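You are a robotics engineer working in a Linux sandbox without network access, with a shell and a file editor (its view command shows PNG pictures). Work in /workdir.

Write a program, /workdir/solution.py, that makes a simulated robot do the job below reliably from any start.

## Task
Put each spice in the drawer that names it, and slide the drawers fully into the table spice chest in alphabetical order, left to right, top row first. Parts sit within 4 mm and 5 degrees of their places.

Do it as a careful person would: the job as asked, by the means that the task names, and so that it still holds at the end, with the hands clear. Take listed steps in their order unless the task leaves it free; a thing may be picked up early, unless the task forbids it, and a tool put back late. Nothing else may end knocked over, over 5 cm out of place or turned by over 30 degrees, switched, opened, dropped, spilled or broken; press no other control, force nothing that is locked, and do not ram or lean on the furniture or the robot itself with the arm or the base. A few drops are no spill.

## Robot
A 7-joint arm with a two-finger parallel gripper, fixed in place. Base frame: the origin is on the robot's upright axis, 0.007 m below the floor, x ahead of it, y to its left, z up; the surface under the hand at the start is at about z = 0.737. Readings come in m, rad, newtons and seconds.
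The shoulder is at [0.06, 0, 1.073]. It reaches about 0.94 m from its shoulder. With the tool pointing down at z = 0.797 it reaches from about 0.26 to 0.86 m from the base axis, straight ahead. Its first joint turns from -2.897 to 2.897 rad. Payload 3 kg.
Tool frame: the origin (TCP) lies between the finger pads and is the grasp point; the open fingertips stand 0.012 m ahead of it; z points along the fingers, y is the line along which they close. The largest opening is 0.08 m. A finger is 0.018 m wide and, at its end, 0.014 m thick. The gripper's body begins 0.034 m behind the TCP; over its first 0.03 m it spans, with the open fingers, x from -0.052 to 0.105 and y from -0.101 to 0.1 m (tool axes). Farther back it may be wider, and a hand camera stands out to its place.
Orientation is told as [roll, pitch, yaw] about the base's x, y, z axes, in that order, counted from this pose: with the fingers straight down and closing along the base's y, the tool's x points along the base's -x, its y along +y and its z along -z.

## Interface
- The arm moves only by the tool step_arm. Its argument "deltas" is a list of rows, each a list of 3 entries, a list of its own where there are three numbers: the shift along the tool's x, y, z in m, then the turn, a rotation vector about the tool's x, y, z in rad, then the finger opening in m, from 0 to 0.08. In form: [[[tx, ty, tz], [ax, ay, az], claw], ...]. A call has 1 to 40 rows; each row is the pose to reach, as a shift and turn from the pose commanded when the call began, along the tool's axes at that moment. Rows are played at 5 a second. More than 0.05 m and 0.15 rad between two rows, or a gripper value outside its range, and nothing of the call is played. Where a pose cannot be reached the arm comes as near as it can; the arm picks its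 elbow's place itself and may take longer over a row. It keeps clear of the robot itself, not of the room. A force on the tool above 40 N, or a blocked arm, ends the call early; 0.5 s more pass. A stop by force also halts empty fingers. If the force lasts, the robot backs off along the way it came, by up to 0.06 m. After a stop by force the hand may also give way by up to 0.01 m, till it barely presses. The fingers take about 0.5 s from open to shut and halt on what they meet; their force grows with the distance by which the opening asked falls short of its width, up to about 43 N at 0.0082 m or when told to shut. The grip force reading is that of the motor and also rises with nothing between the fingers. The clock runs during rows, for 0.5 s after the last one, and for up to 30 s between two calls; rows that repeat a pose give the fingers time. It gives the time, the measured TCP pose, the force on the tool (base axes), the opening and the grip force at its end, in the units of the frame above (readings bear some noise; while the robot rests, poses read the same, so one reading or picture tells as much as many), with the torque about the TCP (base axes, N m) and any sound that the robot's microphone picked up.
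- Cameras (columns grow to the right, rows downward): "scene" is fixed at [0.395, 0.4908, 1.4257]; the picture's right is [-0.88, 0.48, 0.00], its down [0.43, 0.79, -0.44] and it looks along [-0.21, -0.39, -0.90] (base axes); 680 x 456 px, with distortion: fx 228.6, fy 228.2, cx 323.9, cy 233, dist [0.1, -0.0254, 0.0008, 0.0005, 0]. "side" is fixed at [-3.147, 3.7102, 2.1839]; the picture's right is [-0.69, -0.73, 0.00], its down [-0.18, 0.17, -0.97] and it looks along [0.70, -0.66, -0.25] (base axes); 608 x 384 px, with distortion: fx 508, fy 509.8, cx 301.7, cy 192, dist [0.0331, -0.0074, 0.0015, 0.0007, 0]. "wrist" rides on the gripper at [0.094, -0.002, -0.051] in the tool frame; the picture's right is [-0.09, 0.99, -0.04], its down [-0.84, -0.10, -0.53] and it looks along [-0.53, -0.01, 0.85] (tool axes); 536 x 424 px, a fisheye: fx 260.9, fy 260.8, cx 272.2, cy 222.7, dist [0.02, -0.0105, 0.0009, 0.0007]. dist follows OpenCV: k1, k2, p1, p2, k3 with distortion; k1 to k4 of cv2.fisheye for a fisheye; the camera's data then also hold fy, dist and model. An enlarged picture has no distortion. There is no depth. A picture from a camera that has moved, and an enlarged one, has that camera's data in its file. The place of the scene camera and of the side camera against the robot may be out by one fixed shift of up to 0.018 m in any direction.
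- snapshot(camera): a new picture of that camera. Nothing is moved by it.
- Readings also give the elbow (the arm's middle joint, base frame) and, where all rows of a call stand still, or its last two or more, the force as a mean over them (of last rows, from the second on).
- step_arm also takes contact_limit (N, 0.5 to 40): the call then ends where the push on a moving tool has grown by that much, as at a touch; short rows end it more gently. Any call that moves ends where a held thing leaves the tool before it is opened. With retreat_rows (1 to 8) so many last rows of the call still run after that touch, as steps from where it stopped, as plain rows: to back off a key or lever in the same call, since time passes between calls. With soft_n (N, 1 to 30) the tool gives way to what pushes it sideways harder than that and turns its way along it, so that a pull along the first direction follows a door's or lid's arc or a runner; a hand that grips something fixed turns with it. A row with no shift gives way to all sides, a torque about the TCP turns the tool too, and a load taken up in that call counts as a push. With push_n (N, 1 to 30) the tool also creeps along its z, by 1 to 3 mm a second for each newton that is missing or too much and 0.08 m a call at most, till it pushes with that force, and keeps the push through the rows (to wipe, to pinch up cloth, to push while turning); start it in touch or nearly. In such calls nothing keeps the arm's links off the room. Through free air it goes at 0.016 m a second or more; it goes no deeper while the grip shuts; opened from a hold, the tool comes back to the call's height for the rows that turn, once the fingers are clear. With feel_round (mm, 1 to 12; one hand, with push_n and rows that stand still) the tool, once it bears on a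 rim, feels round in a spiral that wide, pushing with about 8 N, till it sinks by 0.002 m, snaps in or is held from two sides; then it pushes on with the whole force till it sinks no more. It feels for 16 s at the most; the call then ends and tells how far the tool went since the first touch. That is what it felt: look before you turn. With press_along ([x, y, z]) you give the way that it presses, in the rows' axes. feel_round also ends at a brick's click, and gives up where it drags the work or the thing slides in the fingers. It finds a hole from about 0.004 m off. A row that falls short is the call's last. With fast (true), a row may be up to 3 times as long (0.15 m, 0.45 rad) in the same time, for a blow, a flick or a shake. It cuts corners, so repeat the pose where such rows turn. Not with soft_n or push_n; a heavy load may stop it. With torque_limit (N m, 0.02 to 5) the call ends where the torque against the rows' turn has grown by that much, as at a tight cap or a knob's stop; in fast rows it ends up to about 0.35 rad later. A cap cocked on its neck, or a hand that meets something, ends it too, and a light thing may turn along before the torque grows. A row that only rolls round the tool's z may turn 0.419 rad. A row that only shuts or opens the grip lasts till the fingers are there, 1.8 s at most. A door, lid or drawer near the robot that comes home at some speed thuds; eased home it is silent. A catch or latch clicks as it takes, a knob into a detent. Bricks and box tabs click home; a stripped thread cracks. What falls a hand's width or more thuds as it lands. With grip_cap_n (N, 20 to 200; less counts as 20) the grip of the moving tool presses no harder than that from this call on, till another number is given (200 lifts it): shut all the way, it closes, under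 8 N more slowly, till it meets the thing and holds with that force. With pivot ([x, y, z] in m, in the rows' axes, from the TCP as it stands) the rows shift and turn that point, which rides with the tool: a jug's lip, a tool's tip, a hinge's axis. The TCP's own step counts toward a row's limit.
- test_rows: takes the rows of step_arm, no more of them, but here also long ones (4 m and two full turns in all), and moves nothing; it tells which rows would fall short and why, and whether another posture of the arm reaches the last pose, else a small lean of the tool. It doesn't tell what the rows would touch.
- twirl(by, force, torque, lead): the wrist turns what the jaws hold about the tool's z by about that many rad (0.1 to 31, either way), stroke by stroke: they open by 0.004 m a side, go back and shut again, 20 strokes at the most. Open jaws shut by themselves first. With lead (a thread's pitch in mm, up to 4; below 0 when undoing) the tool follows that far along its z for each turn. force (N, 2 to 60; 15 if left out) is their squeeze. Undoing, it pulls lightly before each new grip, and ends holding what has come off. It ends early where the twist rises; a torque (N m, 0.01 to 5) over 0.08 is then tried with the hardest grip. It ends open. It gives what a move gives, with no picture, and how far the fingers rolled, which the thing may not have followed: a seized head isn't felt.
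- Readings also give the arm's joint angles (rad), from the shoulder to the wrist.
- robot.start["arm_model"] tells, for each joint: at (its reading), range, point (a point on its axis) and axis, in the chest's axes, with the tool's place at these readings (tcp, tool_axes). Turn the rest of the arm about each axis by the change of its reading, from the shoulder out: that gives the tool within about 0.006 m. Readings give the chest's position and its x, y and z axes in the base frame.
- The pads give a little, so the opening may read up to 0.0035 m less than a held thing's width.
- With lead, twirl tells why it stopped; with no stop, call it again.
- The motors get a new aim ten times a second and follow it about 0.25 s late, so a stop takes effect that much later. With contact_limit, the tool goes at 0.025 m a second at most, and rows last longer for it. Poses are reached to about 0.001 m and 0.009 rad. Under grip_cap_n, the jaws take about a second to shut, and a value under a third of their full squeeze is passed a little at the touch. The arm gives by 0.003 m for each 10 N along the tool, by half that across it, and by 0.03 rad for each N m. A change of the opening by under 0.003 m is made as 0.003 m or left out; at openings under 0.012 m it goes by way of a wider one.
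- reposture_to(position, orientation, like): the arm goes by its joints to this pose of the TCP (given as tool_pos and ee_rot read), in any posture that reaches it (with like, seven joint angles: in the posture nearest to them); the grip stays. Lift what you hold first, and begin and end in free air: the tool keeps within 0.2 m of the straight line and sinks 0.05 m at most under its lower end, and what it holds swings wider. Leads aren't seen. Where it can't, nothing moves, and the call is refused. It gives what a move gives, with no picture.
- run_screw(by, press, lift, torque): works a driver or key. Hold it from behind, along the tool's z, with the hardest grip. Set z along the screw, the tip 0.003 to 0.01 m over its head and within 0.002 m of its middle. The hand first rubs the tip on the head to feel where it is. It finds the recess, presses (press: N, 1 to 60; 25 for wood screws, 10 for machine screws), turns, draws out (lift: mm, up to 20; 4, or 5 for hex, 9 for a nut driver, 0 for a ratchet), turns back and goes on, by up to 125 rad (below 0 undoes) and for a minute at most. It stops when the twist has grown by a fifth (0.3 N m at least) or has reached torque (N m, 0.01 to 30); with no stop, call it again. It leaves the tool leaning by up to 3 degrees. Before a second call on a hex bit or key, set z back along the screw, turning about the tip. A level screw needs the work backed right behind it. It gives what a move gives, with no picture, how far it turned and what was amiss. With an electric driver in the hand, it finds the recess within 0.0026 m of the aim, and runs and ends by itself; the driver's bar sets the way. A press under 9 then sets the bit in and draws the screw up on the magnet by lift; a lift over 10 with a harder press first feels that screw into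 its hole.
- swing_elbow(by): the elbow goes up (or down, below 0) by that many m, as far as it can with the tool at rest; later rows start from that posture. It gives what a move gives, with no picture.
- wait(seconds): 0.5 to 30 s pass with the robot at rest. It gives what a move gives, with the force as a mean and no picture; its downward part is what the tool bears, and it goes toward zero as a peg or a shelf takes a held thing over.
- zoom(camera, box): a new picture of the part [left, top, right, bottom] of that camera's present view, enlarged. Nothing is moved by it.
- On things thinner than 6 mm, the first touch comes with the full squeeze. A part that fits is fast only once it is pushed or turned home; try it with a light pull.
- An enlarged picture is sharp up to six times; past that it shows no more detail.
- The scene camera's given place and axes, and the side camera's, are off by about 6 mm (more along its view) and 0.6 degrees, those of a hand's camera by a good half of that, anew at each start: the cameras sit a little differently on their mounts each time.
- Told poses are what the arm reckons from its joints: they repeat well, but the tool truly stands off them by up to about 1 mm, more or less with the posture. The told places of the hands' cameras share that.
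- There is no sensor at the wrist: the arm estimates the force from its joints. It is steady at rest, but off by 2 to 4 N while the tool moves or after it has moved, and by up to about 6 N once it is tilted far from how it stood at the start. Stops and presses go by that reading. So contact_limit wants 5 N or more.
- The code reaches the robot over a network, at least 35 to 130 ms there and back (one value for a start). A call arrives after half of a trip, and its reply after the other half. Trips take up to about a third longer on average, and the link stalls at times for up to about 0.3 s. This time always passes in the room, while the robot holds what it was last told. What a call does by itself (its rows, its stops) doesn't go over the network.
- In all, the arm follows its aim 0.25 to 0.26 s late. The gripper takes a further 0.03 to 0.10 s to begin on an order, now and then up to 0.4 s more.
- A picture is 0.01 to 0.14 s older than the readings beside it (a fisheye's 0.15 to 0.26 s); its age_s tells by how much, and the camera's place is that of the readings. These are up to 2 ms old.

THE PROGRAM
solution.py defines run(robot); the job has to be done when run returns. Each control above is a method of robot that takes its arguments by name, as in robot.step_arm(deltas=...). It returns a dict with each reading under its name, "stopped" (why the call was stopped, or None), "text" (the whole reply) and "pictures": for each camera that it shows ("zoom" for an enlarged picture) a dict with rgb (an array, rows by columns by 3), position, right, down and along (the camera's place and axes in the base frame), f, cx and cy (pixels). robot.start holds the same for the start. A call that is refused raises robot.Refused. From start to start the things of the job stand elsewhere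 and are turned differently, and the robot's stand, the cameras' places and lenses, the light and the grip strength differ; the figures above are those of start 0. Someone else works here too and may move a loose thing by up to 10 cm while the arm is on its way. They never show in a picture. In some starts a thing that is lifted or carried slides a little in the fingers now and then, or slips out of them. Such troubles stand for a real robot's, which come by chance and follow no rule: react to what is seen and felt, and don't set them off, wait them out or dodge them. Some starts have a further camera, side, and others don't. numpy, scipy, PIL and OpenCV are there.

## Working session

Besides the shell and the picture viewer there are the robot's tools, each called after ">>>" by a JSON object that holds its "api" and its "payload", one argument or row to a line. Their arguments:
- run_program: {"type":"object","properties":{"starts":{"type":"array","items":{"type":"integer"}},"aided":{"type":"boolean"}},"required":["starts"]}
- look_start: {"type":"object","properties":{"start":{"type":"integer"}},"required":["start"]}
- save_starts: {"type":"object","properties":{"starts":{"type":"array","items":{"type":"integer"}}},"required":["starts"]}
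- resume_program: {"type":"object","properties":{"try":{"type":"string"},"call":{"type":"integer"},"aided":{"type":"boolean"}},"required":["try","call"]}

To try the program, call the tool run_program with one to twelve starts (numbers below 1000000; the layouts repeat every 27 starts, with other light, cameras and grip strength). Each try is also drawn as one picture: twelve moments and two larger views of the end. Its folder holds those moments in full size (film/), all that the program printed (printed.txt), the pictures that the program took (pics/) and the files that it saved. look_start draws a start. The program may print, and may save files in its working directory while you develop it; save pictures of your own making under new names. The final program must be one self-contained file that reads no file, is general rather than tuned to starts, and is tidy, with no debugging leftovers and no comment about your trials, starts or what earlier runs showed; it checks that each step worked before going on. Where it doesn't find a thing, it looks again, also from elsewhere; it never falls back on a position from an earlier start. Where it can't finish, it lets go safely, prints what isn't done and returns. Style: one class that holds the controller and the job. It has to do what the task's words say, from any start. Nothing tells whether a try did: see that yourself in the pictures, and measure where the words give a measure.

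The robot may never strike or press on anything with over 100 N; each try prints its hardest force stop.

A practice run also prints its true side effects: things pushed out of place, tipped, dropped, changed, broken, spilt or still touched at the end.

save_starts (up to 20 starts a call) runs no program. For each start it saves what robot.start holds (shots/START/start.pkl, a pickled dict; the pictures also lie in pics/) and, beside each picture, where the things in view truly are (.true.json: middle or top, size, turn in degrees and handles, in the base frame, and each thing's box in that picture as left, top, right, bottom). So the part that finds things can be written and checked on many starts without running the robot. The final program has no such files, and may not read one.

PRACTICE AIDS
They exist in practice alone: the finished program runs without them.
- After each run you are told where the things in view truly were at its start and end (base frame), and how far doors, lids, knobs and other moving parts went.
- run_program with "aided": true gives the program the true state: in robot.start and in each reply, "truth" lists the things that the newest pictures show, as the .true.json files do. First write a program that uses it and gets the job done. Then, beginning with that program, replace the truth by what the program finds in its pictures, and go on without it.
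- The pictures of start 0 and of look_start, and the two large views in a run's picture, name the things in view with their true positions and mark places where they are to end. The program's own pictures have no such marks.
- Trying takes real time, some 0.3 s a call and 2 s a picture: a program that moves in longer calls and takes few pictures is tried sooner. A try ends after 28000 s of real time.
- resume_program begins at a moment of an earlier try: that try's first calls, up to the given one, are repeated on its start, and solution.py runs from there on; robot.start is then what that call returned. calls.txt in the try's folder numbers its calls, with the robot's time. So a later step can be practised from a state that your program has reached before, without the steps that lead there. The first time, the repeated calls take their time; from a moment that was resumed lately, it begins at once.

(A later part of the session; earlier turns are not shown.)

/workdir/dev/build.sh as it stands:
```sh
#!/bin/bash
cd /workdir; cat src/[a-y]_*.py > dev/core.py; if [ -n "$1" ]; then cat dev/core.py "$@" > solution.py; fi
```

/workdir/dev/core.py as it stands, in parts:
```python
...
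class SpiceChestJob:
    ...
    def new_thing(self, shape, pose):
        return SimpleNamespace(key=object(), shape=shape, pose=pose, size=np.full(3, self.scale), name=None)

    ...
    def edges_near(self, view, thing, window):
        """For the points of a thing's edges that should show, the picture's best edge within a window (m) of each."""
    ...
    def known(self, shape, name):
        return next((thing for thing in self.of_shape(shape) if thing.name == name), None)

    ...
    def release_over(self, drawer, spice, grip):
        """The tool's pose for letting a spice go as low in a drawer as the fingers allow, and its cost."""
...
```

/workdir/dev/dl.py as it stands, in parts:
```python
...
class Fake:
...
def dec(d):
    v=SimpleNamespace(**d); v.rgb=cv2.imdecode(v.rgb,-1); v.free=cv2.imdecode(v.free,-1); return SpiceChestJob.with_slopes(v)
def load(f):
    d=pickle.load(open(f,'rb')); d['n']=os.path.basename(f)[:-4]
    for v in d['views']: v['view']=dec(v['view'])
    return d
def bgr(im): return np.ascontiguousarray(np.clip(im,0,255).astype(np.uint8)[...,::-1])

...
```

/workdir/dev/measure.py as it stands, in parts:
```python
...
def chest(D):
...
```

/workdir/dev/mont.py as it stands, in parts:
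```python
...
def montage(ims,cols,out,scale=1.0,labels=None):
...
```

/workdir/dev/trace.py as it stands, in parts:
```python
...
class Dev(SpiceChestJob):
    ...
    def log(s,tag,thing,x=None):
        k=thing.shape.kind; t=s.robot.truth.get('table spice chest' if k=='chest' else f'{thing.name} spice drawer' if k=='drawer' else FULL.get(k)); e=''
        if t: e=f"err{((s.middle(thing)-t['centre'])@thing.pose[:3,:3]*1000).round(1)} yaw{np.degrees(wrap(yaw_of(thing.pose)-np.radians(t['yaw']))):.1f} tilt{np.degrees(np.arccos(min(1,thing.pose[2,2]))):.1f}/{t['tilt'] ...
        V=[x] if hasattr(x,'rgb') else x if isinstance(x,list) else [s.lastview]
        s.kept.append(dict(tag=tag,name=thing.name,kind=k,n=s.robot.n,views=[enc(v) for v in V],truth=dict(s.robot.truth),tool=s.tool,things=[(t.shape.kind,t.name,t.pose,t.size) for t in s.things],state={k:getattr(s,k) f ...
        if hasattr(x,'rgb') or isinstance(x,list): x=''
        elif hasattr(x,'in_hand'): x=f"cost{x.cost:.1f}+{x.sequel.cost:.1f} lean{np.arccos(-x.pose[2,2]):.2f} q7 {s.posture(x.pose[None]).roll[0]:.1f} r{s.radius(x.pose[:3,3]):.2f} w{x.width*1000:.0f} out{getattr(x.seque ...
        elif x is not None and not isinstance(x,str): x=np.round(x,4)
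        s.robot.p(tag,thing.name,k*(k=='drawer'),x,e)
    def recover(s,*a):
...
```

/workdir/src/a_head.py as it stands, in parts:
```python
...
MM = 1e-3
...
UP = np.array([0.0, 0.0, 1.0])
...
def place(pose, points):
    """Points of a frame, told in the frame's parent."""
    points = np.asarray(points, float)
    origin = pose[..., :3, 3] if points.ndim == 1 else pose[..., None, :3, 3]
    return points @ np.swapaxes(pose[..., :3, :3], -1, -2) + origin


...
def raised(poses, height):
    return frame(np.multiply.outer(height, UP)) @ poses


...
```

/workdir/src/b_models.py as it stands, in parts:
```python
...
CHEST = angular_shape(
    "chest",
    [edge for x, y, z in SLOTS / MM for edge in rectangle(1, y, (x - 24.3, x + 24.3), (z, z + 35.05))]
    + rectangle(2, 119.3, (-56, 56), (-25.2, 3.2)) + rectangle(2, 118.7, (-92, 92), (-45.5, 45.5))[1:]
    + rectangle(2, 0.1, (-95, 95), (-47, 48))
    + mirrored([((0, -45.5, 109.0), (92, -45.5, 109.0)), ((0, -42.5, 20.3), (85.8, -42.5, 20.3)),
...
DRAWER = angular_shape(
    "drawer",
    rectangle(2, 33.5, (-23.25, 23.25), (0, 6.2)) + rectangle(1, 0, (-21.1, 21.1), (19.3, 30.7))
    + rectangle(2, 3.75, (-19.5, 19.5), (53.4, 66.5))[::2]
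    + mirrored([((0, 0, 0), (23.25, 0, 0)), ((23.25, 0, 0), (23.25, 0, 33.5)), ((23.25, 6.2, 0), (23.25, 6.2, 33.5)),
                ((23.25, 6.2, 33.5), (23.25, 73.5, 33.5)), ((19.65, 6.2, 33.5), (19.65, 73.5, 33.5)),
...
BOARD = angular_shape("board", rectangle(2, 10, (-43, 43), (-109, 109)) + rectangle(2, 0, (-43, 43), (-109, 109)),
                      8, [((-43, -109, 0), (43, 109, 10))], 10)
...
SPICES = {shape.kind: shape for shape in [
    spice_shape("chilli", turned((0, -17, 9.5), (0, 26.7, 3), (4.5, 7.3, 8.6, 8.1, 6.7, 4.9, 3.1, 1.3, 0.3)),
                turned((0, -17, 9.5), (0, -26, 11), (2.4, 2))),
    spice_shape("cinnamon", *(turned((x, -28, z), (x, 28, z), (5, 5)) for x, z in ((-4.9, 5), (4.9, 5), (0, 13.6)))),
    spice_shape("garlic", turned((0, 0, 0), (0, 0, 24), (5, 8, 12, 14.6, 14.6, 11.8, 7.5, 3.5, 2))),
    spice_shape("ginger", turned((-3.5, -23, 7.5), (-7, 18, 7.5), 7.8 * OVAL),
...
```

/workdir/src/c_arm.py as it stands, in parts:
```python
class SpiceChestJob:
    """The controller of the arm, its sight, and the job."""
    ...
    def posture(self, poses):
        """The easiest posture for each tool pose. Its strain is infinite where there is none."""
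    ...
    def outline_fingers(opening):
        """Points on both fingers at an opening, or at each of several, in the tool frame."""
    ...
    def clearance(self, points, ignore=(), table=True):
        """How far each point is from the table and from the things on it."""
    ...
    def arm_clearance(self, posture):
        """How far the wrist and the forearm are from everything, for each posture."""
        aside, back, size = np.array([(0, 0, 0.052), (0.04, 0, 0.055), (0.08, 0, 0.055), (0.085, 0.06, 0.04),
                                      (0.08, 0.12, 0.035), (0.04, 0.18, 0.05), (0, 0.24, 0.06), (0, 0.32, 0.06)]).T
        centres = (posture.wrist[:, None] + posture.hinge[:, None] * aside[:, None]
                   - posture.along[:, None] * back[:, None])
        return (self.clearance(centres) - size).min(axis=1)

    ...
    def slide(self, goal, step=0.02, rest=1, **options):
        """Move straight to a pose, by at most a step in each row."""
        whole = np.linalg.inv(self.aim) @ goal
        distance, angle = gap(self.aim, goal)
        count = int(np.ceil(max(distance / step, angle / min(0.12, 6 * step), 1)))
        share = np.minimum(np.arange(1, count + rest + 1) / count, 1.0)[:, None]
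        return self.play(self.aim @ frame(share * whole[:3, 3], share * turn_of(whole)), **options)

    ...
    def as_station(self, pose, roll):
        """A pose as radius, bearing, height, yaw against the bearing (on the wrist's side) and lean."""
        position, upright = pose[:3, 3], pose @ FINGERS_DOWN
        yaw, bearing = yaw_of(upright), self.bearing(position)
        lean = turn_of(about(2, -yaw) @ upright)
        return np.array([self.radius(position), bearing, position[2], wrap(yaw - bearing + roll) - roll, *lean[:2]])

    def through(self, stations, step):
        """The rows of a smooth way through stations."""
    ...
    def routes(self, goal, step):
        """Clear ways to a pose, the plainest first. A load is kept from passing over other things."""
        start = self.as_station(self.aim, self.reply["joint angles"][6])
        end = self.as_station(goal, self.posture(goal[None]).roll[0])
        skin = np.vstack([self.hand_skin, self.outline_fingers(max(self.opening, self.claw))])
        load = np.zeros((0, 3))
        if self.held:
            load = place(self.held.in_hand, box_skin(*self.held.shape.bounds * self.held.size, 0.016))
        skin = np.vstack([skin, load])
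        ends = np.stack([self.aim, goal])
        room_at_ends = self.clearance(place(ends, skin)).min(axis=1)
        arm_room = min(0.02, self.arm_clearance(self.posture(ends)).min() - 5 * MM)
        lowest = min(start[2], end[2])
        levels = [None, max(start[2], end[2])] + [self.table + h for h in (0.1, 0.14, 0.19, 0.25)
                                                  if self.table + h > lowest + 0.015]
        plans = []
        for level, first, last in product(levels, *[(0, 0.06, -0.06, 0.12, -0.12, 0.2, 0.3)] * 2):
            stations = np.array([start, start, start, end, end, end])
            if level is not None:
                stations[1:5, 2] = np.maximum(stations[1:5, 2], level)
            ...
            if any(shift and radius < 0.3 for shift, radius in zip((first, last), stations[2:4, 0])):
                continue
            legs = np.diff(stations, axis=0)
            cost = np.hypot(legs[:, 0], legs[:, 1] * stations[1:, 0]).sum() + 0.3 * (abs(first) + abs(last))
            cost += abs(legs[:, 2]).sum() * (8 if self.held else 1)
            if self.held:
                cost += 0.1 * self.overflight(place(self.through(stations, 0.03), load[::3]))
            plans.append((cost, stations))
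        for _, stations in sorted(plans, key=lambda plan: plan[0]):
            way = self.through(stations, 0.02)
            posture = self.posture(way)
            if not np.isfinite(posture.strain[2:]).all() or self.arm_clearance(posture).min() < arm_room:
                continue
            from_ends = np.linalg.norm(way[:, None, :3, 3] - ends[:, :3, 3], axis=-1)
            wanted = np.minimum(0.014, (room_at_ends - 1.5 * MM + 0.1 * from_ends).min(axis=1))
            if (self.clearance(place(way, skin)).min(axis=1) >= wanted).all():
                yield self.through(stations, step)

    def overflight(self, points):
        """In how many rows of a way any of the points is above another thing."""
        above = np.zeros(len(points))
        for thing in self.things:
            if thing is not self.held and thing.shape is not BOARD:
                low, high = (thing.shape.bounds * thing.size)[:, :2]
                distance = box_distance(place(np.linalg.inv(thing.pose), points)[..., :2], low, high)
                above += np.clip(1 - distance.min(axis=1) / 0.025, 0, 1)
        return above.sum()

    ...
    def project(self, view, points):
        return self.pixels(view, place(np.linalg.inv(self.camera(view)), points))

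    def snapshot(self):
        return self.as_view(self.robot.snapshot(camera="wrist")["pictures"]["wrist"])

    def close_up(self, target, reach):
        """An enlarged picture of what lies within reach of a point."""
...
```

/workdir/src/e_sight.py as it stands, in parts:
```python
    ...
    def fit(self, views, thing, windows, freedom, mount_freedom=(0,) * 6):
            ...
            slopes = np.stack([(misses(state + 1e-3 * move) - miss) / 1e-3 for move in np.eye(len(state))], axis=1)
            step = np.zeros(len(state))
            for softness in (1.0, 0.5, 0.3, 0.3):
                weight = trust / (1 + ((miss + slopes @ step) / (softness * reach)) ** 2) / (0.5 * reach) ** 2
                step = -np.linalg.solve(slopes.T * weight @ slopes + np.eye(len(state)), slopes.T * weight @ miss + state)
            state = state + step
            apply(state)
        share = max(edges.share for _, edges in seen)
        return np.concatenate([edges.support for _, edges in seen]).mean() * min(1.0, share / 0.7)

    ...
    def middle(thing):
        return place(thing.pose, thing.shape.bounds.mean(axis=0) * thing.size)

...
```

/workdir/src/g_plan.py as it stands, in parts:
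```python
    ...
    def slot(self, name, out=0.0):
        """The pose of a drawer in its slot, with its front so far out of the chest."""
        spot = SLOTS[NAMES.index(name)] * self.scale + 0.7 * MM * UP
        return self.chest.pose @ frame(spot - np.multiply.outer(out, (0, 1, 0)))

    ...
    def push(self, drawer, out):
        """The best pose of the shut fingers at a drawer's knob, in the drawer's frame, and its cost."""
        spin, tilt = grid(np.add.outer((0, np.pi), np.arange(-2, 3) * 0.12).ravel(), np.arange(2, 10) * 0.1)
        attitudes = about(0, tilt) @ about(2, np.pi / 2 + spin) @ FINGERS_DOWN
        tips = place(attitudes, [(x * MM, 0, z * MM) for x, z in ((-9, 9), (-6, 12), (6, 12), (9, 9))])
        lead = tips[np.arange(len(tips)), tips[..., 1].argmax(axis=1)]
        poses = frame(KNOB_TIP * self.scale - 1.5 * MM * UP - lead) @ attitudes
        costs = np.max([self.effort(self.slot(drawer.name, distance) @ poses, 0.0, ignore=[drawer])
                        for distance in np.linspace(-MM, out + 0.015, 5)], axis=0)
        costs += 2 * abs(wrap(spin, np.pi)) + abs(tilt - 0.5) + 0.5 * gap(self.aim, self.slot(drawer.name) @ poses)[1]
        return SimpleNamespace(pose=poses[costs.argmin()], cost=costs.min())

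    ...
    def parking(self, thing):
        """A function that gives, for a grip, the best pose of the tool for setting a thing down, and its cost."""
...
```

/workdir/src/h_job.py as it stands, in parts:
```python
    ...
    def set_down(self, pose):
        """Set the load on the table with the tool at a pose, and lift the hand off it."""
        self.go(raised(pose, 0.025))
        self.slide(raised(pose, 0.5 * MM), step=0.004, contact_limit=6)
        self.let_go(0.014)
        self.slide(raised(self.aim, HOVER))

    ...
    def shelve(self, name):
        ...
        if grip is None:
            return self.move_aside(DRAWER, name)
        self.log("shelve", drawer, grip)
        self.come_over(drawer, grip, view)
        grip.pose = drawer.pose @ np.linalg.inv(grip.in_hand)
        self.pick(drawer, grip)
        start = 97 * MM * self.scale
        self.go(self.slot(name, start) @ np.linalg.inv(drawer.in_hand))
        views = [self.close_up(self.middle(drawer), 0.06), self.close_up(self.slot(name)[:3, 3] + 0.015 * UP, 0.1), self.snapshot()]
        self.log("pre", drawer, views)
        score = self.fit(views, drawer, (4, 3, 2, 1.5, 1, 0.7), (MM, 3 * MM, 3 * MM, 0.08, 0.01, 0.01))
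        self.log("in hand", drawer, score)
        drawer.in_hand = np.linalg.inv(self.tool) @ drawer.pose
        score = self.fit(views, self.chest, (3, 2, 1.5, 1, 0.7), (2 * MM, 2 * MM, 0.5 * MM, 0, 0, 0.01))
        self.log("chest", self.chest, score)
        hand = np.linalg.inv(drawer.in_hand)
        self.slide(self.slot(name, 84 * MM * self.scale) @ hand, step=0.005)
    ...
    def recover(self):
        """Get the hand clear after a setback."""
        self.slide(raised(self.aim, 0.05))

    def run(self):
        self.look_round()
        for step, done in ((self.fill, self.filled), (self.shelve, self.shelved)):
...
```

>>> {"api": "run_program", "payload": {
  "starts": [3],
  "aided": true
}}

```text
start 3: the program crashed; ended at 858 s after 367 calls; force stops 0; side effects: the hand isn't clear of sc drawer chilli; picture: runs/011_start3/film.png
truly, at the start (base frame, m): chilli spice drawer middle [0.672, -0.072, 0.751], turned -91.0 degrees; dried chilli middle [0.713, 0.43, 0.75], turned -68.0 degrees; cinnamon spice drawer middle [0.495, 0.059, 0.751], turned -102.0 degrees; cinnamon bundle middle [0.614, -0.146, 0.744], turned -85.0 degrees; garlic spice drawer middle [0.513, 0.318, 0.751], turned -86.0 degrees; small garlic bulb middle [0.87, -0.117, 0.756], turned -149.0 degrees; ginger spice drawer middle [0.533, 0.225, 0.751], turned 84.0 degrees; ginger root middle [0.625, 0.503, 0.742], turned -124.0 degrees; nutmeg spice drawer middle [0.526, 0.555, 0.751], turned -160.0 degrees; large nutmeg middle [0.641, 0.126, 0.744], turned 29.0 degrees; turmeric spice drawer middle [0.495, -0.149, 0.751], turned -60.0 degrees; turmeric finger middle [0.703, -0.26, 0.741], turned 112.0 degrees
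truly, at the end (base frame, m): chilli spice drawer middle [0.669, 0.175, 0.824], turned -45.0 degrees; cinnamon spice drawer middle [0.495, 0.059, 0.751], turned -102.0 degrees; cinnamon bundle middle [0.505, 0.057, 0.747], turned -103.0 degrees; garlic spice drawer middle [0.513, 0.318, 0.751], turned -86.0 degrees; small garlic bulb middle [0.521, 0.318, 0.75], turned 125.0 degrees; ginger spice drawer middle [0.533, 0.225, 0.751], turned 84.0 degrees; ginger root middle [0.526, 0.225, 0.745], turned 83.0 degrees; nutmeg spice drawer middle [0.526, 0.555, 0.751], turned -160.0 degrees; large nutmeg middle [0.532, -0.407, 0.744], turned 152.0 degrees; turmeric spice drawer middle [0.495, -0.149, 0.751], turned -60.0 degrees; table spice chest middle [0.736, 0.166, 0.793], turned -45.0 degrees; oak spice board middle [0.719, 0.455, 0.739], turned -77.0 degrees; beech spice board middle [0.836, -0.133, 0.739], turned -95.0 degrees
nutmeg: the arm did not get there
nutmeg: the nutmeg is nowhere to be seen
nutmeg: the nutmeg is nowhere to be seen
nutmeg: the nutmeg is nowhere to be seen
solution.py:1420: RuntimeWarning: invalid value encountered in arccos
  elif hasattr(x,'in_hand'): x=f"cost{x.cost:.1f}+{x.sequel.cost:.1f} lean{np.arccos(-x.pose[2,2]):.2f} q7 {s.posture(x.pose[None]).roll[0]:.1f} r{s.radius(x.pose[:3,3]):.2f} w{x.width*1000:.0f} out{getattr(x.sequel,'out',0)*1000:.0f}"
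cpu 113
Traceback (most recent call last):
  File "solution.py", line 1427, in run
    try: j.run()
         ~~~~~^^
  File "solution.py", line 1388, in run
    step(name)
    ~~~~^^^^^^
  File "solution.py", line 1363, in shelve
    self.log("in", drawer, ok)
    ~~~~~~~~^^^^^^^^^^^^^^^^^^
  File "solution.py", line 1421, in log
    elif x is not None and not isinstance(x,str): x=np.round(x,4)
                                                    ~~~~~~~~^^^^^
numpy._core._exceptions._UFuncOutputCastingError: Cannot cast ufunc 'multiply' output from dtype('float64') to dtype('bool') with casting rule 'same_kind'
```

```bash
cd /workdir && cat runs/011_start3/log.txt | cut -c1-260; wc -l solution.py; tail -3 runs/011_start3/calls.txt | cut -c1-200
```

```text
63 fill chilli  cost1.0+1.7 lean0.00 q7 0.2 r0.77 w17 out0 err[ 0.7 -3.2  2.3] yaw0.6 tilt0.0/9 age0
65 hover chilli  0.7457 err[ 0.5 -3.4  0.9] yaw0.7 tilt1.1/9 age0
68 grip chilli  [0.014 0.017] err[ 0.1 -4.3  0.9] yaw-0.3 tilt1.1/9 age0
71 over chilli drawer 0.9568 err[-0.2  0.  -0.3] yaw-0.3 tilt0.0/0 age0
77 filled chilli drawer  err[-0.3  0.2 -0.3] yaw-0.3 tilt0.0/0 age0
80 fill cinnamon  cost1.7+1.7 lean0.00 q7 -0.3 r0.57 w20 out0 err[-0.5 -0.9 -0.6] yaw-179.5 tilt0.0/0 age0
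82 hover cinnamon  0.9237 err[-0.3  0.2  0.2] yaw-179.6 tilt2.8/0 age0
85 grip cinnamon  [0.017 0.02 ] err[-0.3  0.2  0.2] yaw-179.6 tilt2.8/0 age0
88 over cinnamon drawer 0.9577 err[ 0.1  0.3 -0.3] yaw-0.3 tilt0.0/0 age0
94 filled cinnamon drawer  err[ 0.2  0.7 -0.3] yaw-0.3 tilt0.0/0 age0
97 fill garlic  cost1.0+1.6 lean0.32 q7 -2.8 r0.82 w29 out0 err[0.1 0.3 0. ] yaw-141.9 tilt0.0/0 age0
100 hover garlic  0.8702 err[ 0.4 -0.1 -3.1] yaw-142.7 tilt5.5/0 age0
103 grip garlic  [0.028 0.029] err[ 0.4 -0.1 -3.1] yaw-142.7 tilt5.5/0 age0
107 over garlic drawer 0.9203 err[ 0.5 -0.3 -0.3] yaw0.1 tilt0.0/0 age0
113 filled garlic drawer  err[ 0.2  0.  -0.3] yaw0.1 tilt0.0/0 age0
116 fill ginger  cost1.0+1.7 lean0.00 q7 -1.8 r0.76 w27 out0 err[ 0.8  0.8 -0.4] yaw-0.9 tilt0.0/0 age0
119 hover ginger  0.7647 err[ 0.8  0.7 -0.9] yaw-0.8 tilt5.1/0 age0
122 grip ginger  [0.023 0.027] err[ 0.2  1.5 -0.9] yaw1.2 tilt5.1/0 age0
125 over ginger drawer 0.8331 err[-0.3 -0.4 -0.3] yaw-0.4 tilt0.0/0 age0
131 filled ginger drawer  err[-0.2 -1.  -0.3] yaw-0.4 tilt0.0/0 age0
134 fill nutmeg  cost2.0+0.7 lean0.32 q7 -1.1 r0.60 w24 out0 err[ 0.4 -0.7 -0.2] yaw0.6 tilt0.0/0 age0
136 hover nutmeg  0.8889 err[ 0.1 -0.6 -0.6] yaw0.9 tilt2.3/0 age0
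139 grip nutmeg  [0.022 0.024] err[ 0.1 -0.6 -0.6] yaw0.9 tilt2.3/0 age0
140 SETBACK the arm did not get there
216 SETBACK the nutmeg is nowhere to be seen
276 SETBACK the nutmeg is nowhere to be seen
333 SETBACK the nutmeg is nowhere to be seen
337 fill turmeric  cost1.0+1.7 leannan q7 -0.7 r0.69 w15 out0 err[-1.1 -0.3  0.4] yaw0.3 tilt0.0/0 age0
339 hover turmeric  0.9104 err[-0.7 -0.1 -0.2] yaw0.6 tilt9.5/0 age0
342 grip turmeric  [0.013 0.015] err[-0.8 -0.1 -1.2] yaw-0.4 tilt9.5/1 age0
345 over turmeric drawer 0.9479 err[-0.3 -0.3 -0.3] yaw0.2 tilt0.0/0 age0
351 filled turmeric drawer  err[ 0.   0.1 -0.3] yaw0.2 tilt0.0/0 age0
354 shelve chilli drawer cost0.7+0.5 lean0.20 q7 -0.1 r0.60 w46 out30 err[-0.2  0.4 -0.3] yaw-0.2 tilt0.0/0 age0
356 hover chilli drawer 0.7642 err[-0.3  0.  -0.3] yaw-0.3 tilt0.0/0 age0
359 grip chilli drawer [0.046 0.046] err[-0.3  0.  -0.3] yaw0.7 tilt0.0/0 age0
364 pre chilli drawer  err[-0.2  0.7  0.4] yaw0.1 tilt0.4/1 age0
364 in hand chilli drawer 0.7243 err[-0.4  1.1 -0.1] yaw-0.0 tilt0.4/1 age0
364 chest None  0.3808 err[ 0.   0.  -0.4] yaw0.2 tilt0.0/0 age0
1429 solution.py
365 853.5 s step_arm
366 857.1 s step_arm
367 858.4 s step_arm
```

```bash
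cd /workdir && cat >> dev/dl.py <<'E'
SHAPES=dict(chest=CHEST,drawer=DRAWER,board=BOARD,**SPICES)
def kept(run): return pickle.load(open(f'/workdir/runs/{run}/data.pkl','rb'))
def restore(d,k):
    j=SpiceChestJob(Fake(d['start'])); vars(j).update(k['state']); j.tool=j.aim=k['tool']
    for kind,name,pose,size in k['things']:
        t=j.new_thing(SHAPES[kind],pose); t.size=size; t.name=name; j.things.append(t)
    j.chest=j.things[0]; j.reply=dict(j.reply); j.reply['joint angles']=k.get('joints') or [0]*6+[j.posture(j.tool[None]).roll[0]]
    return j,j.known(SHAPES[k['kind']],k['name']),[dec(v) for v in k['views']]
def overlay(j,v,things,w=.001):
    im=bgr(v.rgb); im[v.free==0]=im[v.free==0]//2+(60,0,0)
    for t in things:
        e=j.edges_near(v,t,w)
        if e:
            for u,s in zip(j.project(v,place(t.pose,e.local*t.size)),e.support): cv2.circle(im,tuple((u*8).astype(int).tolist()),12,(0,255,0) if s>.4 else (0,0,255),-1,cv2.LINE_AA,3)
    return im
E
cat > dev/show.py <<'E'
from dl import *
# show.py cols scale run:tag[:name] ...
ims=[];L=[]
for a in sys.argv[3:]:
    run,tag,*name=a.split(':'); d=kept(run)
    for k in d['kept']:
        if (k['tag']==tag or str(k['n'])==tag) and (not name or k['name']==name[0]):
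            j,t,V=restore(d,k)
            for v in V: ims.append(overlay(j,v,[x for x in (t,j.chest) if x])); L.append(f"{run} {k['n']} {k['tag']} {k['name']}")
            if tag.isdigit(): break
montage(ims,int(sys.argv[1]),'view/a.png',float(sys.argv[2]),L)
E
python3 dev/show.py 5 .7 011_start3:filled 011_start3:pre 011_start3:over:ginger 011_start3:over:garlic
```

```text
(no output)
```

View /workdir/view/a.png

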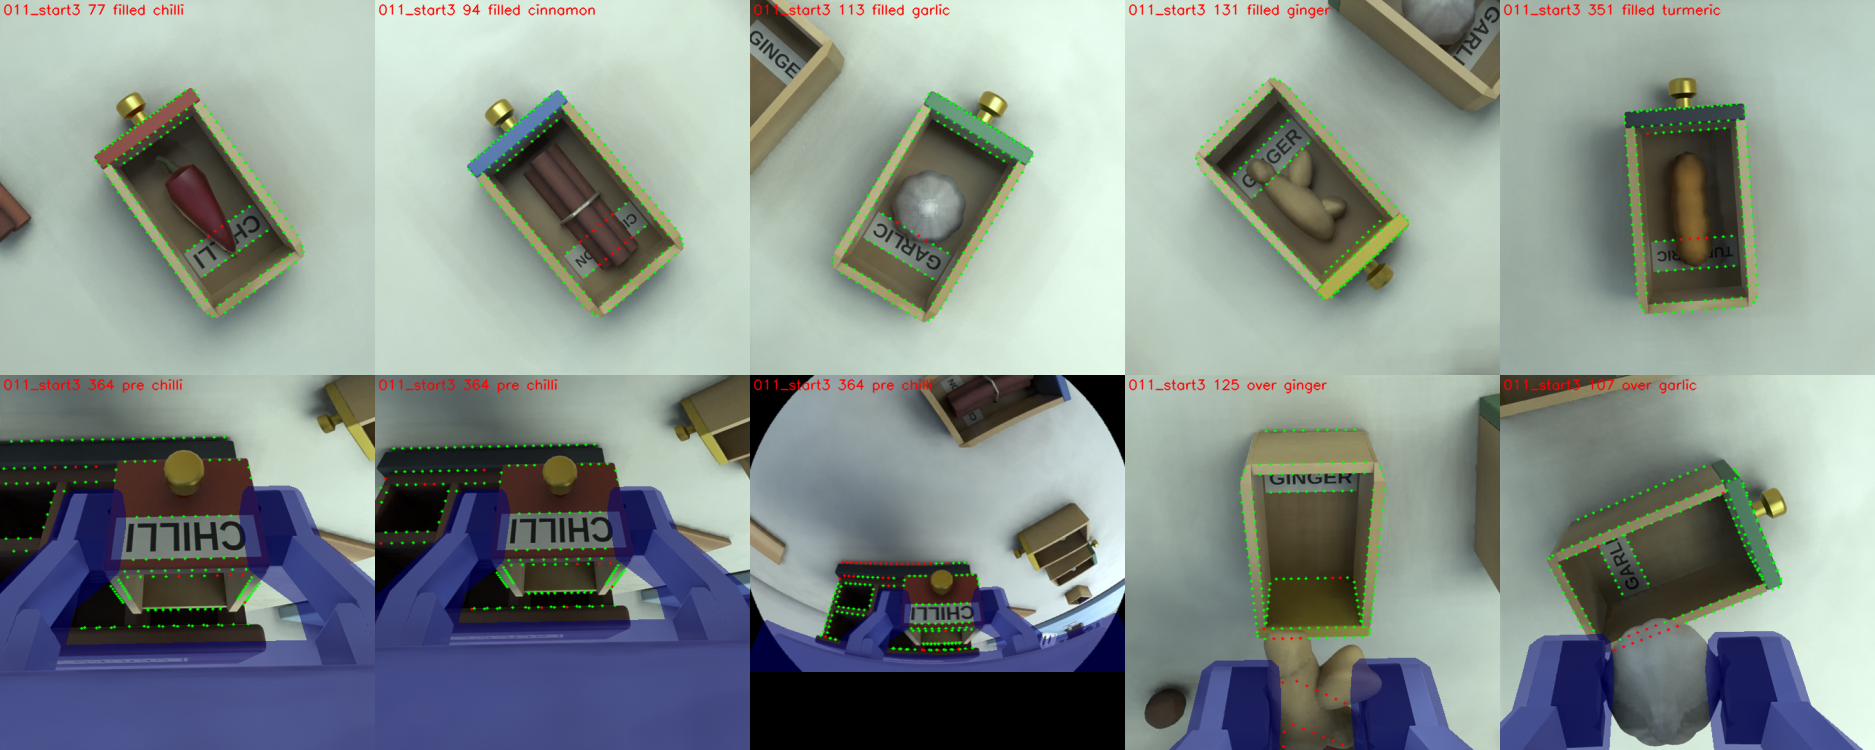

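```bash
cd /workdir && cat > dev/t_route.py <<'E'
from dl import *
d=kept('011_start3'); k=[k for k in d['kept'] if k['n']==139][0]; j,t,V=restore(d,k)
t.in_hand=np.linalg.inv(j.tool)@t.pose; g=SimpleNamespace(pose=j.tool,in_hand=t.in_hand,width=.022); j.held=t; j.opening=.022; j.claw=0; j.aim=raised(j.tool,.025)
r=j.release_over(j.known(DRAWER,'nutmeg'),t,g); print(r.cost)
s=j.as_station(j.aim,j.reply['joint angles'][6]); e=j.as_station(r.above,j.posture(r.above[None]).roll[0]); print(s,e)
t0=time.time(); print(len(list(j.routes(r.above,.02))),time.time()-t0)
skin=np.vstack([j.hand_skin,j.outline_fingers(.022)])
print([round(j.clearance(place(raised(j.aim,h),skin)).min()*1000,1) for h in np.arange(0,.15,.01)])
E
python3 dev/t_route.py
```

```text
0.683418449553795
[ 0.5947  0.2128  0.7739  0.8295  0.0019 -0.321 ] [ 0.7202  0.8618  0.8262 -0.5099  0.0019 -0.321 ]
0 2.94695782661438
[np.float64(13.0), np.float64(10.4), np.float64(10.5), np.float64(14.7), np.float64(14.7), np.float64(18.2), np.float64(25.4), np.float64(32.5), np.float64(32.3), np.float64(32.9), np.float64(36.2), np.float64(40.9), np.float64(47.1), np.float64(54.5), np.float64(62.6)]
```

```bash
cd /workdir && python3 - <<'E'
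p='/workdir/src/c_arm.py'; s=open(p).read()
a=s.index("        for _, stations in sorted(plans"); b=s.index("    def overflight")
s=s[:a]+'''        tight = []
        for cost, stations in sorted(plans, key=lambda plan: plan[0]):
            way = self.through(stations, 0.015)
            posture = self.posture(way)
            if not np.isfinite(posture.strain[2:]).all() or self.arm_clearance(posture).min() < arm_room:
                continue
            from_ends = np.linalg.norm(way[:, None, :3, 3] - ends[:, :3, 3], axis=-1)
            wanted = np.minimum(0.014, (room_at_ends + 0.1 * from_ends).min(axis=1))
            room = self.clearance(place(way, skin)).min(axis=1)
            if (room >= wanted).all():
                yield self.through(stations, step)
            elif (room >= np.minimum(wanted, 3 * MM)).all():
                tight.append((cost + 50 * np.maximum(wanted - room, 0).sum(), stations))
        for _, stations in sorted(tight, key=lambda plan: plan[0]):
            yield self.through(stations, step)

'''+s[b:]
s=s.replace("room_at_ends = self.clearance(place(ends, skin)).min(axis=1)","room_at_ends = np.minimum(self.clearance(place(ends, skin)).min(axis=1) - 1.5 * MM, 7 * MM)")
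s=s.replace("arm_room = min(0.02,","arm_room = min(0.012,")
open(p,'w').write(s)

p='/workdir/src/e_sight.py'; s=open(p).read()
s=s.replace("min(1.0, share / 0.7)","min(1.0, share / (0.7 if thing.shape.parts else 0.2))")
open(p,'w').write(s)

p='/workdir/src/h_job.py'; s=open(p).read()
s=s.replace('''self.close_up(self.middle(drawer), 0.06), self.close_up(self.slot(name)[:3, 3] + 0.015 * UP, 0.1), self.snapshot()]''','''self.close_up(self.middle(drawer), 0.06), self.close_up(place(self.chest.pose, (0, -0.04, 0.06)), 0.12)]''')
s=s.replace('''        self.slide(raised(self.aim, 0.05))
''','''        self.slide(raised(self.aim, 0.05))
        if self.held:
            self.set_down(self.parking(self.held)(SimpleNamespace(pose=self.aim, in_hand=self.held.in_hand, opening=self.opening + 0.014)).pose)
''')
open(p,'w').write(s)
p='/workdir/src/g_plan.py'; s=open(p).read()
s=s.replace("KNOB_TIP * self.scale - 1.5 * MM * UP - lead","KNOB_TIP * self.scale - MM * UP - lead")
open(p,'w').write(s)
p='/workdir/dev/trace.py'; s=open(p).read()
s=s.replace("np.round(x,4)","np.round(np.array(x,float),4).tolist()").replace("np.arccos(-x.pose[2,2])","np.arccos(min(1,-x.pose[2,2]))").replace("tool=s.tool,","tool=s.tool,joints=s.reply['joint angles'],").replace("s.robot.p(tag,thing.name,k*(k=='drawer'),x,e)","s.robot.p(tag,thing.name,'D'*(k=='drawer'),x,e,np.round(s.reply['contact_force'],1) if tag in('in','home') else '')")
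open(p,'w').write(s)
E
dev/build.sh dev/trace.py; python3 dev/t_route.py
```

```text
0.683418449553795
[ 0.5947  0.2128  0.7739  0.8295  0.0019 -0.321 ] [ 0.7202  0.8618  0.8262 -0.5099  0.0019 -0.321 ]
173 3.8653485774993896
[np.float64(13.0), np.float64(10.4), np.float64(10.5), np.float64(14.7), np.float64(14.7), np.float64(18.2), np.float64(25.4), np.float64(32.5), np.float64(32.3), np.float64(32.9), np.float64(36.2), np.float64(40.9), np.float64(47.1), np.float64(54.5), np.float64(62.6)]
```

>>> {"api": "run_program", "payload": {
  "starts": [3],
  "aided": true
}}

```text
start 3: the program ran to its end; ended at 622 s after 303 calls; force stops 0; side effects: sc drawer turmeric is still touched; picture: runs/012_start3/film.png
truly, at the start (base frame, m): chilli spice drawer middle [0.672, -0.072, 0.751], turned -91.0 degrees; dried chilli middle [0.713, 0.43, 0.75], turned -68.0 degrees; cinnamon spice drawer middle [0.495, 0.059, 0.751], turned -102.0 degrees; cinnamon bundle middle [0.614, -0.146, 0.744], turned -85.0 degrees; garlic spice drawer middle [0.513, 0.318, 0.751], turned -86.0 degrees; small garlic bulb middle [0.87, -0.117, 0.756], turned -149.0 degrees; ginger spice drawer middle [0.533, 0.225, 0.751], turned 84.0 degrees; ginger root middle [0.625, 0.503, 0.742], turned -124.0 degrees; nutmeg spice drawer middle [0.526, 0.555, 0.751], turned -160.0 degrees; large nutmeg middle [0.641, 0.126, 0.744], turned 29.0 degrees; turmeric spice drawer middle [0.495, -0.149, 0.751], turned -60.0 degrees; turmeric finger middle [0.703, -0.26, 0.741], turned 112.0 degrees
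truly, at the end (base frame, m): chilli spice drawer middle [0.693, 0.2, 0.824], turned -46.0 degrees; cinnamon spice drawer middle [0.73, 0.162, 0.824], turned -46.0 degrees; garlic spice drawer middle [0.769, 0.122, 0.824], turned -46.0 degrees; ginger spice drawer middle [0.692, 0.201, 0.782], turned -46.0 degrees; nutmeg spice drawer middle [0.712, 0.143, 0.782], turned -44.0 degrees; large nutmeg middle [0.719, 0.148, 0.779], turned 104.0 degrees; turmeric spice drawer middle [0.732, 0.087, 0.781], turned -46.0 degrees; turmeric finger middle [0.739, 0.094, 0.776], turned 134.0 degrees; table spice chest middle [0.738, 0.169, 0.793], turned -46.0 degrees; beech spice board middle [0.836, -0.133, 0.739], turned -95.0 degrees; oak spice board middle [0.719, 0.455, 0.739], turned -77.0 degrees
cpu 83
```

```bash
cd /workdir && sed -n '/shelve chilli/,$p' runs/012_start3/log.txt | grep -v ' hover \| pre \| grip ' | cut -c1-230; grep -c . runs/012_start3/calls.txt
```

```text
168 shelve chilli D cost0.7+0.5 lean0.20 q7 -0.1 r0.59 w46 out30 err[-0.2  0.2 -0.2] yaw-0.3 tilt0.0/0 age0 
177 in hand chilli D 0.8456 err[-0.1  0.3 -0.7] yaw-0.3 tilt0.4/0 age0 
177 chest None  0.8186 err[-0.  -0.1 -0.5] yaw0.1 tilt0.0/0 age0 
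180 in chilli D 1.0 err[0.2 1.1 0.6] yaw0.1 tilt0.2/0 age0 [-1.6 -2.1 -1.8]
184 push chilli D  err[0.2 1.1 0.6] yaw0.1 tilt0.2/0 age0 
185 home chilli D [1.0, 0.001] err[-0.2 -2.   0.2] yaw1.1 tilt0.0/0 age0 [-4.9 -4.9 -0.1]
187 after chilli D  err[-0.2 -2.   0.2] yaw1.1 tilt0.0/0 age0 
187 chest None  0.0 err[-0.  -0.1 -0.5] yaw1.1 tilt0.0/0 age0 
190 shelve cinnamon D cost0.8+0.6 lean0.20 q7 0.4 r0.42 w46 out30 err[-0.   0.4 -0.2] yaw-0.3 tilt0.0/0 age0 
199 in hand cinnamon D 0.8401 err[ 0.5  0.4 -0.5] yaw-0.2 tilt0.5/0 age0 
199 chest None  0.8424 err[-0.2  0.7 -0.7] yaw0.5 tilt0.0/0 age0 
202 in cinnamon D 1.0 err[-0.5  0.5 -0. ] yaw0.6 tilt0.1/0 age0 [-1.  -1.5 -0.3]
206 push cinnamon D  err[-0.5  0.5 -0. ] yaw0.6 tilt0.1/0 age0 
207 home cinnamon D [1.0, 0.0011] err[ 1.1 -1.8 -1. ] yaw0.5 tilt0.0/2 age0 [-5.5 -3.5 -2.8]
209 after cinnamon D  err[ 1.1 -0.3  0. ] yaw0.5 tilt0.0/0 age0 
209 chest None  0.0 err[-0.2  0.7 -0.7] yaw0.5 tilt0.0/0 age0 
212 shelve garlic D cost0.8+0.6 lean0.20 q7 0.7 r0.53 w46 out30 err[ 0.3  0.1 -0.2] yaw0.1 tilt0.0/0 age0 
221 in hand garlic D 0.8105 err[-0.1  0.6 -0.7] yaw0.2 tilt0.1/0 age0 
221 chest None  0.8457 err[ 0.2  0.6 -0.5] yaw0.5 tilt0.0/0 age0 
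224 in garlic D 1.0 err[0.2 1.  0.1] yaw-0.3 tilt0.1/0 age0 [ 0.7 -0.2 -0.9]
228 push garlic D  err[0.2 1.  0.1] yaw-0.3 tilt0.1/0 age0 
229 home garlic D [1.0, 0.0001] err[-0.4 -1.   0.3] yaw-0.5 tilt0.0/0 age0 [-6.1 -4.8 -0.9]
231 after garlic D  err[-0.4 -1.   0.3] yaw-0.5 tilt0.0/0 age0 
231 chest None  0.0 err[-0.5 -0.1 -0.5] yaw-0.5 tilt0.0/0 age0 
234 shelve ginger D cost1.0+2.3 lean0.30 q7 0.4 r0.54 w46 out45 err[-0.7 -0.3 -0.2] yaw-0.5 tilt0.0/0 age0 
244 in hand ginger D 0.7955 err[ 0.3  0.4 -0.7] yaw0.2 tilt0.2/0 age0 
244 chest None  0.6667 err[-0.8  0.4 -0.2] yaw-0.4 tilt0.0/0 age0 
247 in ginger D 1.0 err[0.5 1.7 1.8] yaw-0.3 tilt0.2/4 age0 [-1.9 -0.8 -0.2]
251 push ginger D  err[0.5 1.7 1.8] yaw-0.3 tilt0.2/4 age0 
252   ! step_arm stopped in row 21: the force on the tool changed by as much as was asked; the commanded pose now lies on the row's line, as far along as the tool got [] [-2.2 -1.7 -0.4] [-0.78  1.11  0.82  1.94 -2.04  0.06 -2.33]
252 home ginger D [0.0, -0.0] err[ 0.4 -2.4  1. ] yaw0.6 tilt0.0/0 age0 [-2.2 -1.7 -0.4]
254 after ginger D  err[ 0.4 -2.4  1. ] yaw0.6 tilt0.0/0 age0 
254 chest None  0.0 err[ 0.7 -1.  -0.2] yaw0.6 tilt0.0/0 age0 
257 shelve nutmeg D cost1.2+1.9 lean0.40 q7 -0.8 r0.74 w46 out50 err[ 0.6  0.4 -0.2] yaw0.1 tilt0.0/0 age0 
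267 in hand nutmeg D 0.8961 err[ 0.3  0.2 -1.1] yaw-0.3 tilt0.3/0 age0 
267 chest None  0.6736 err[ 0.1 -0.1 -0.2] yaw0.0 tilt0.0/0 age0 
270 in nutmeg D 1.0 err[0.3 1.4 2.1] yaw0.1 tilt0.3/5 age0 [-2.  -1.7  1.2]
276 push nutmeg D  err[0.3 1.4 2.1] yaw0.1 tilt0.3/5 age0 
277   ! step_arm stopped in row 8: the force on the tool changed by as much as was asked; the commanded pose now lies on the row's line, as far along as the tool got [] [-3.6 -0.8  0.5] [-0.86  1.12  0.8   1.83 -2.47 -0.11 -1.97]
277 home nutmeg D [0.0, -0.0467] err[-1.  49.7  2. ] yaw0.0 tilt0.0/5 age0 [-3.6 -0.8  0.5]
279 after nutmeg D  err[-0.2 49.   2. ] yaw0.0 tilt0.0/5 age0 
279 chest None  0.0 err[-0.6 -0.8 -0.2] yaw0.0 tilt0.0/0 age0 
283 shelve turmeric D cost1.5+1.9 lean0.40 q7 1.7 r0.45 w46 out50 err[-0.2 -0.1 -0.2] yaw0.2 tilt0.0/0 age0 
293 in hand turmeric D 0.8094 err[ 0.2  0.1 -1.3] yaw-0.2 tilt0.3/0 age0 
293 chest None  0.2851 err[-0.4  0.   0.3] yaw0.2 tilt0.0/0 age0 
296 in turmeric D 1.0 err[0.3 1.6 2.3] yaw0.3 tilt0.1/5 age0 [-2.  -1.8 -1.6]
300 push turmeric D  err[0.3 1.6 2.3] yaw0.3 tilt0.1/5 age0 
301   ! step_arm stopped in row 7: the force on the tool changed by as much as was asked; the commanded pose now lies on the row's line, as far along as the tool got [] [-2.9 -3.3  1.5] [-0.4   0.74  0.53  2.01  1.06  0.09  1.26]
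301 home turmeric D [0.0, -0.0482] err[ 1.  50.5  2.4] yaw0.2 tilt0.0/5 age0 [-2.9 -3.3  1.5]
303 after turmeric D  err[ 0.3 49.8  2.4] yaw0.2 tilt0.0/5 age0 
303 chest None  0.0 err[ 0.4 -0.7  0.3] yaw0.2 tilt0.0/0 age0 
303
```

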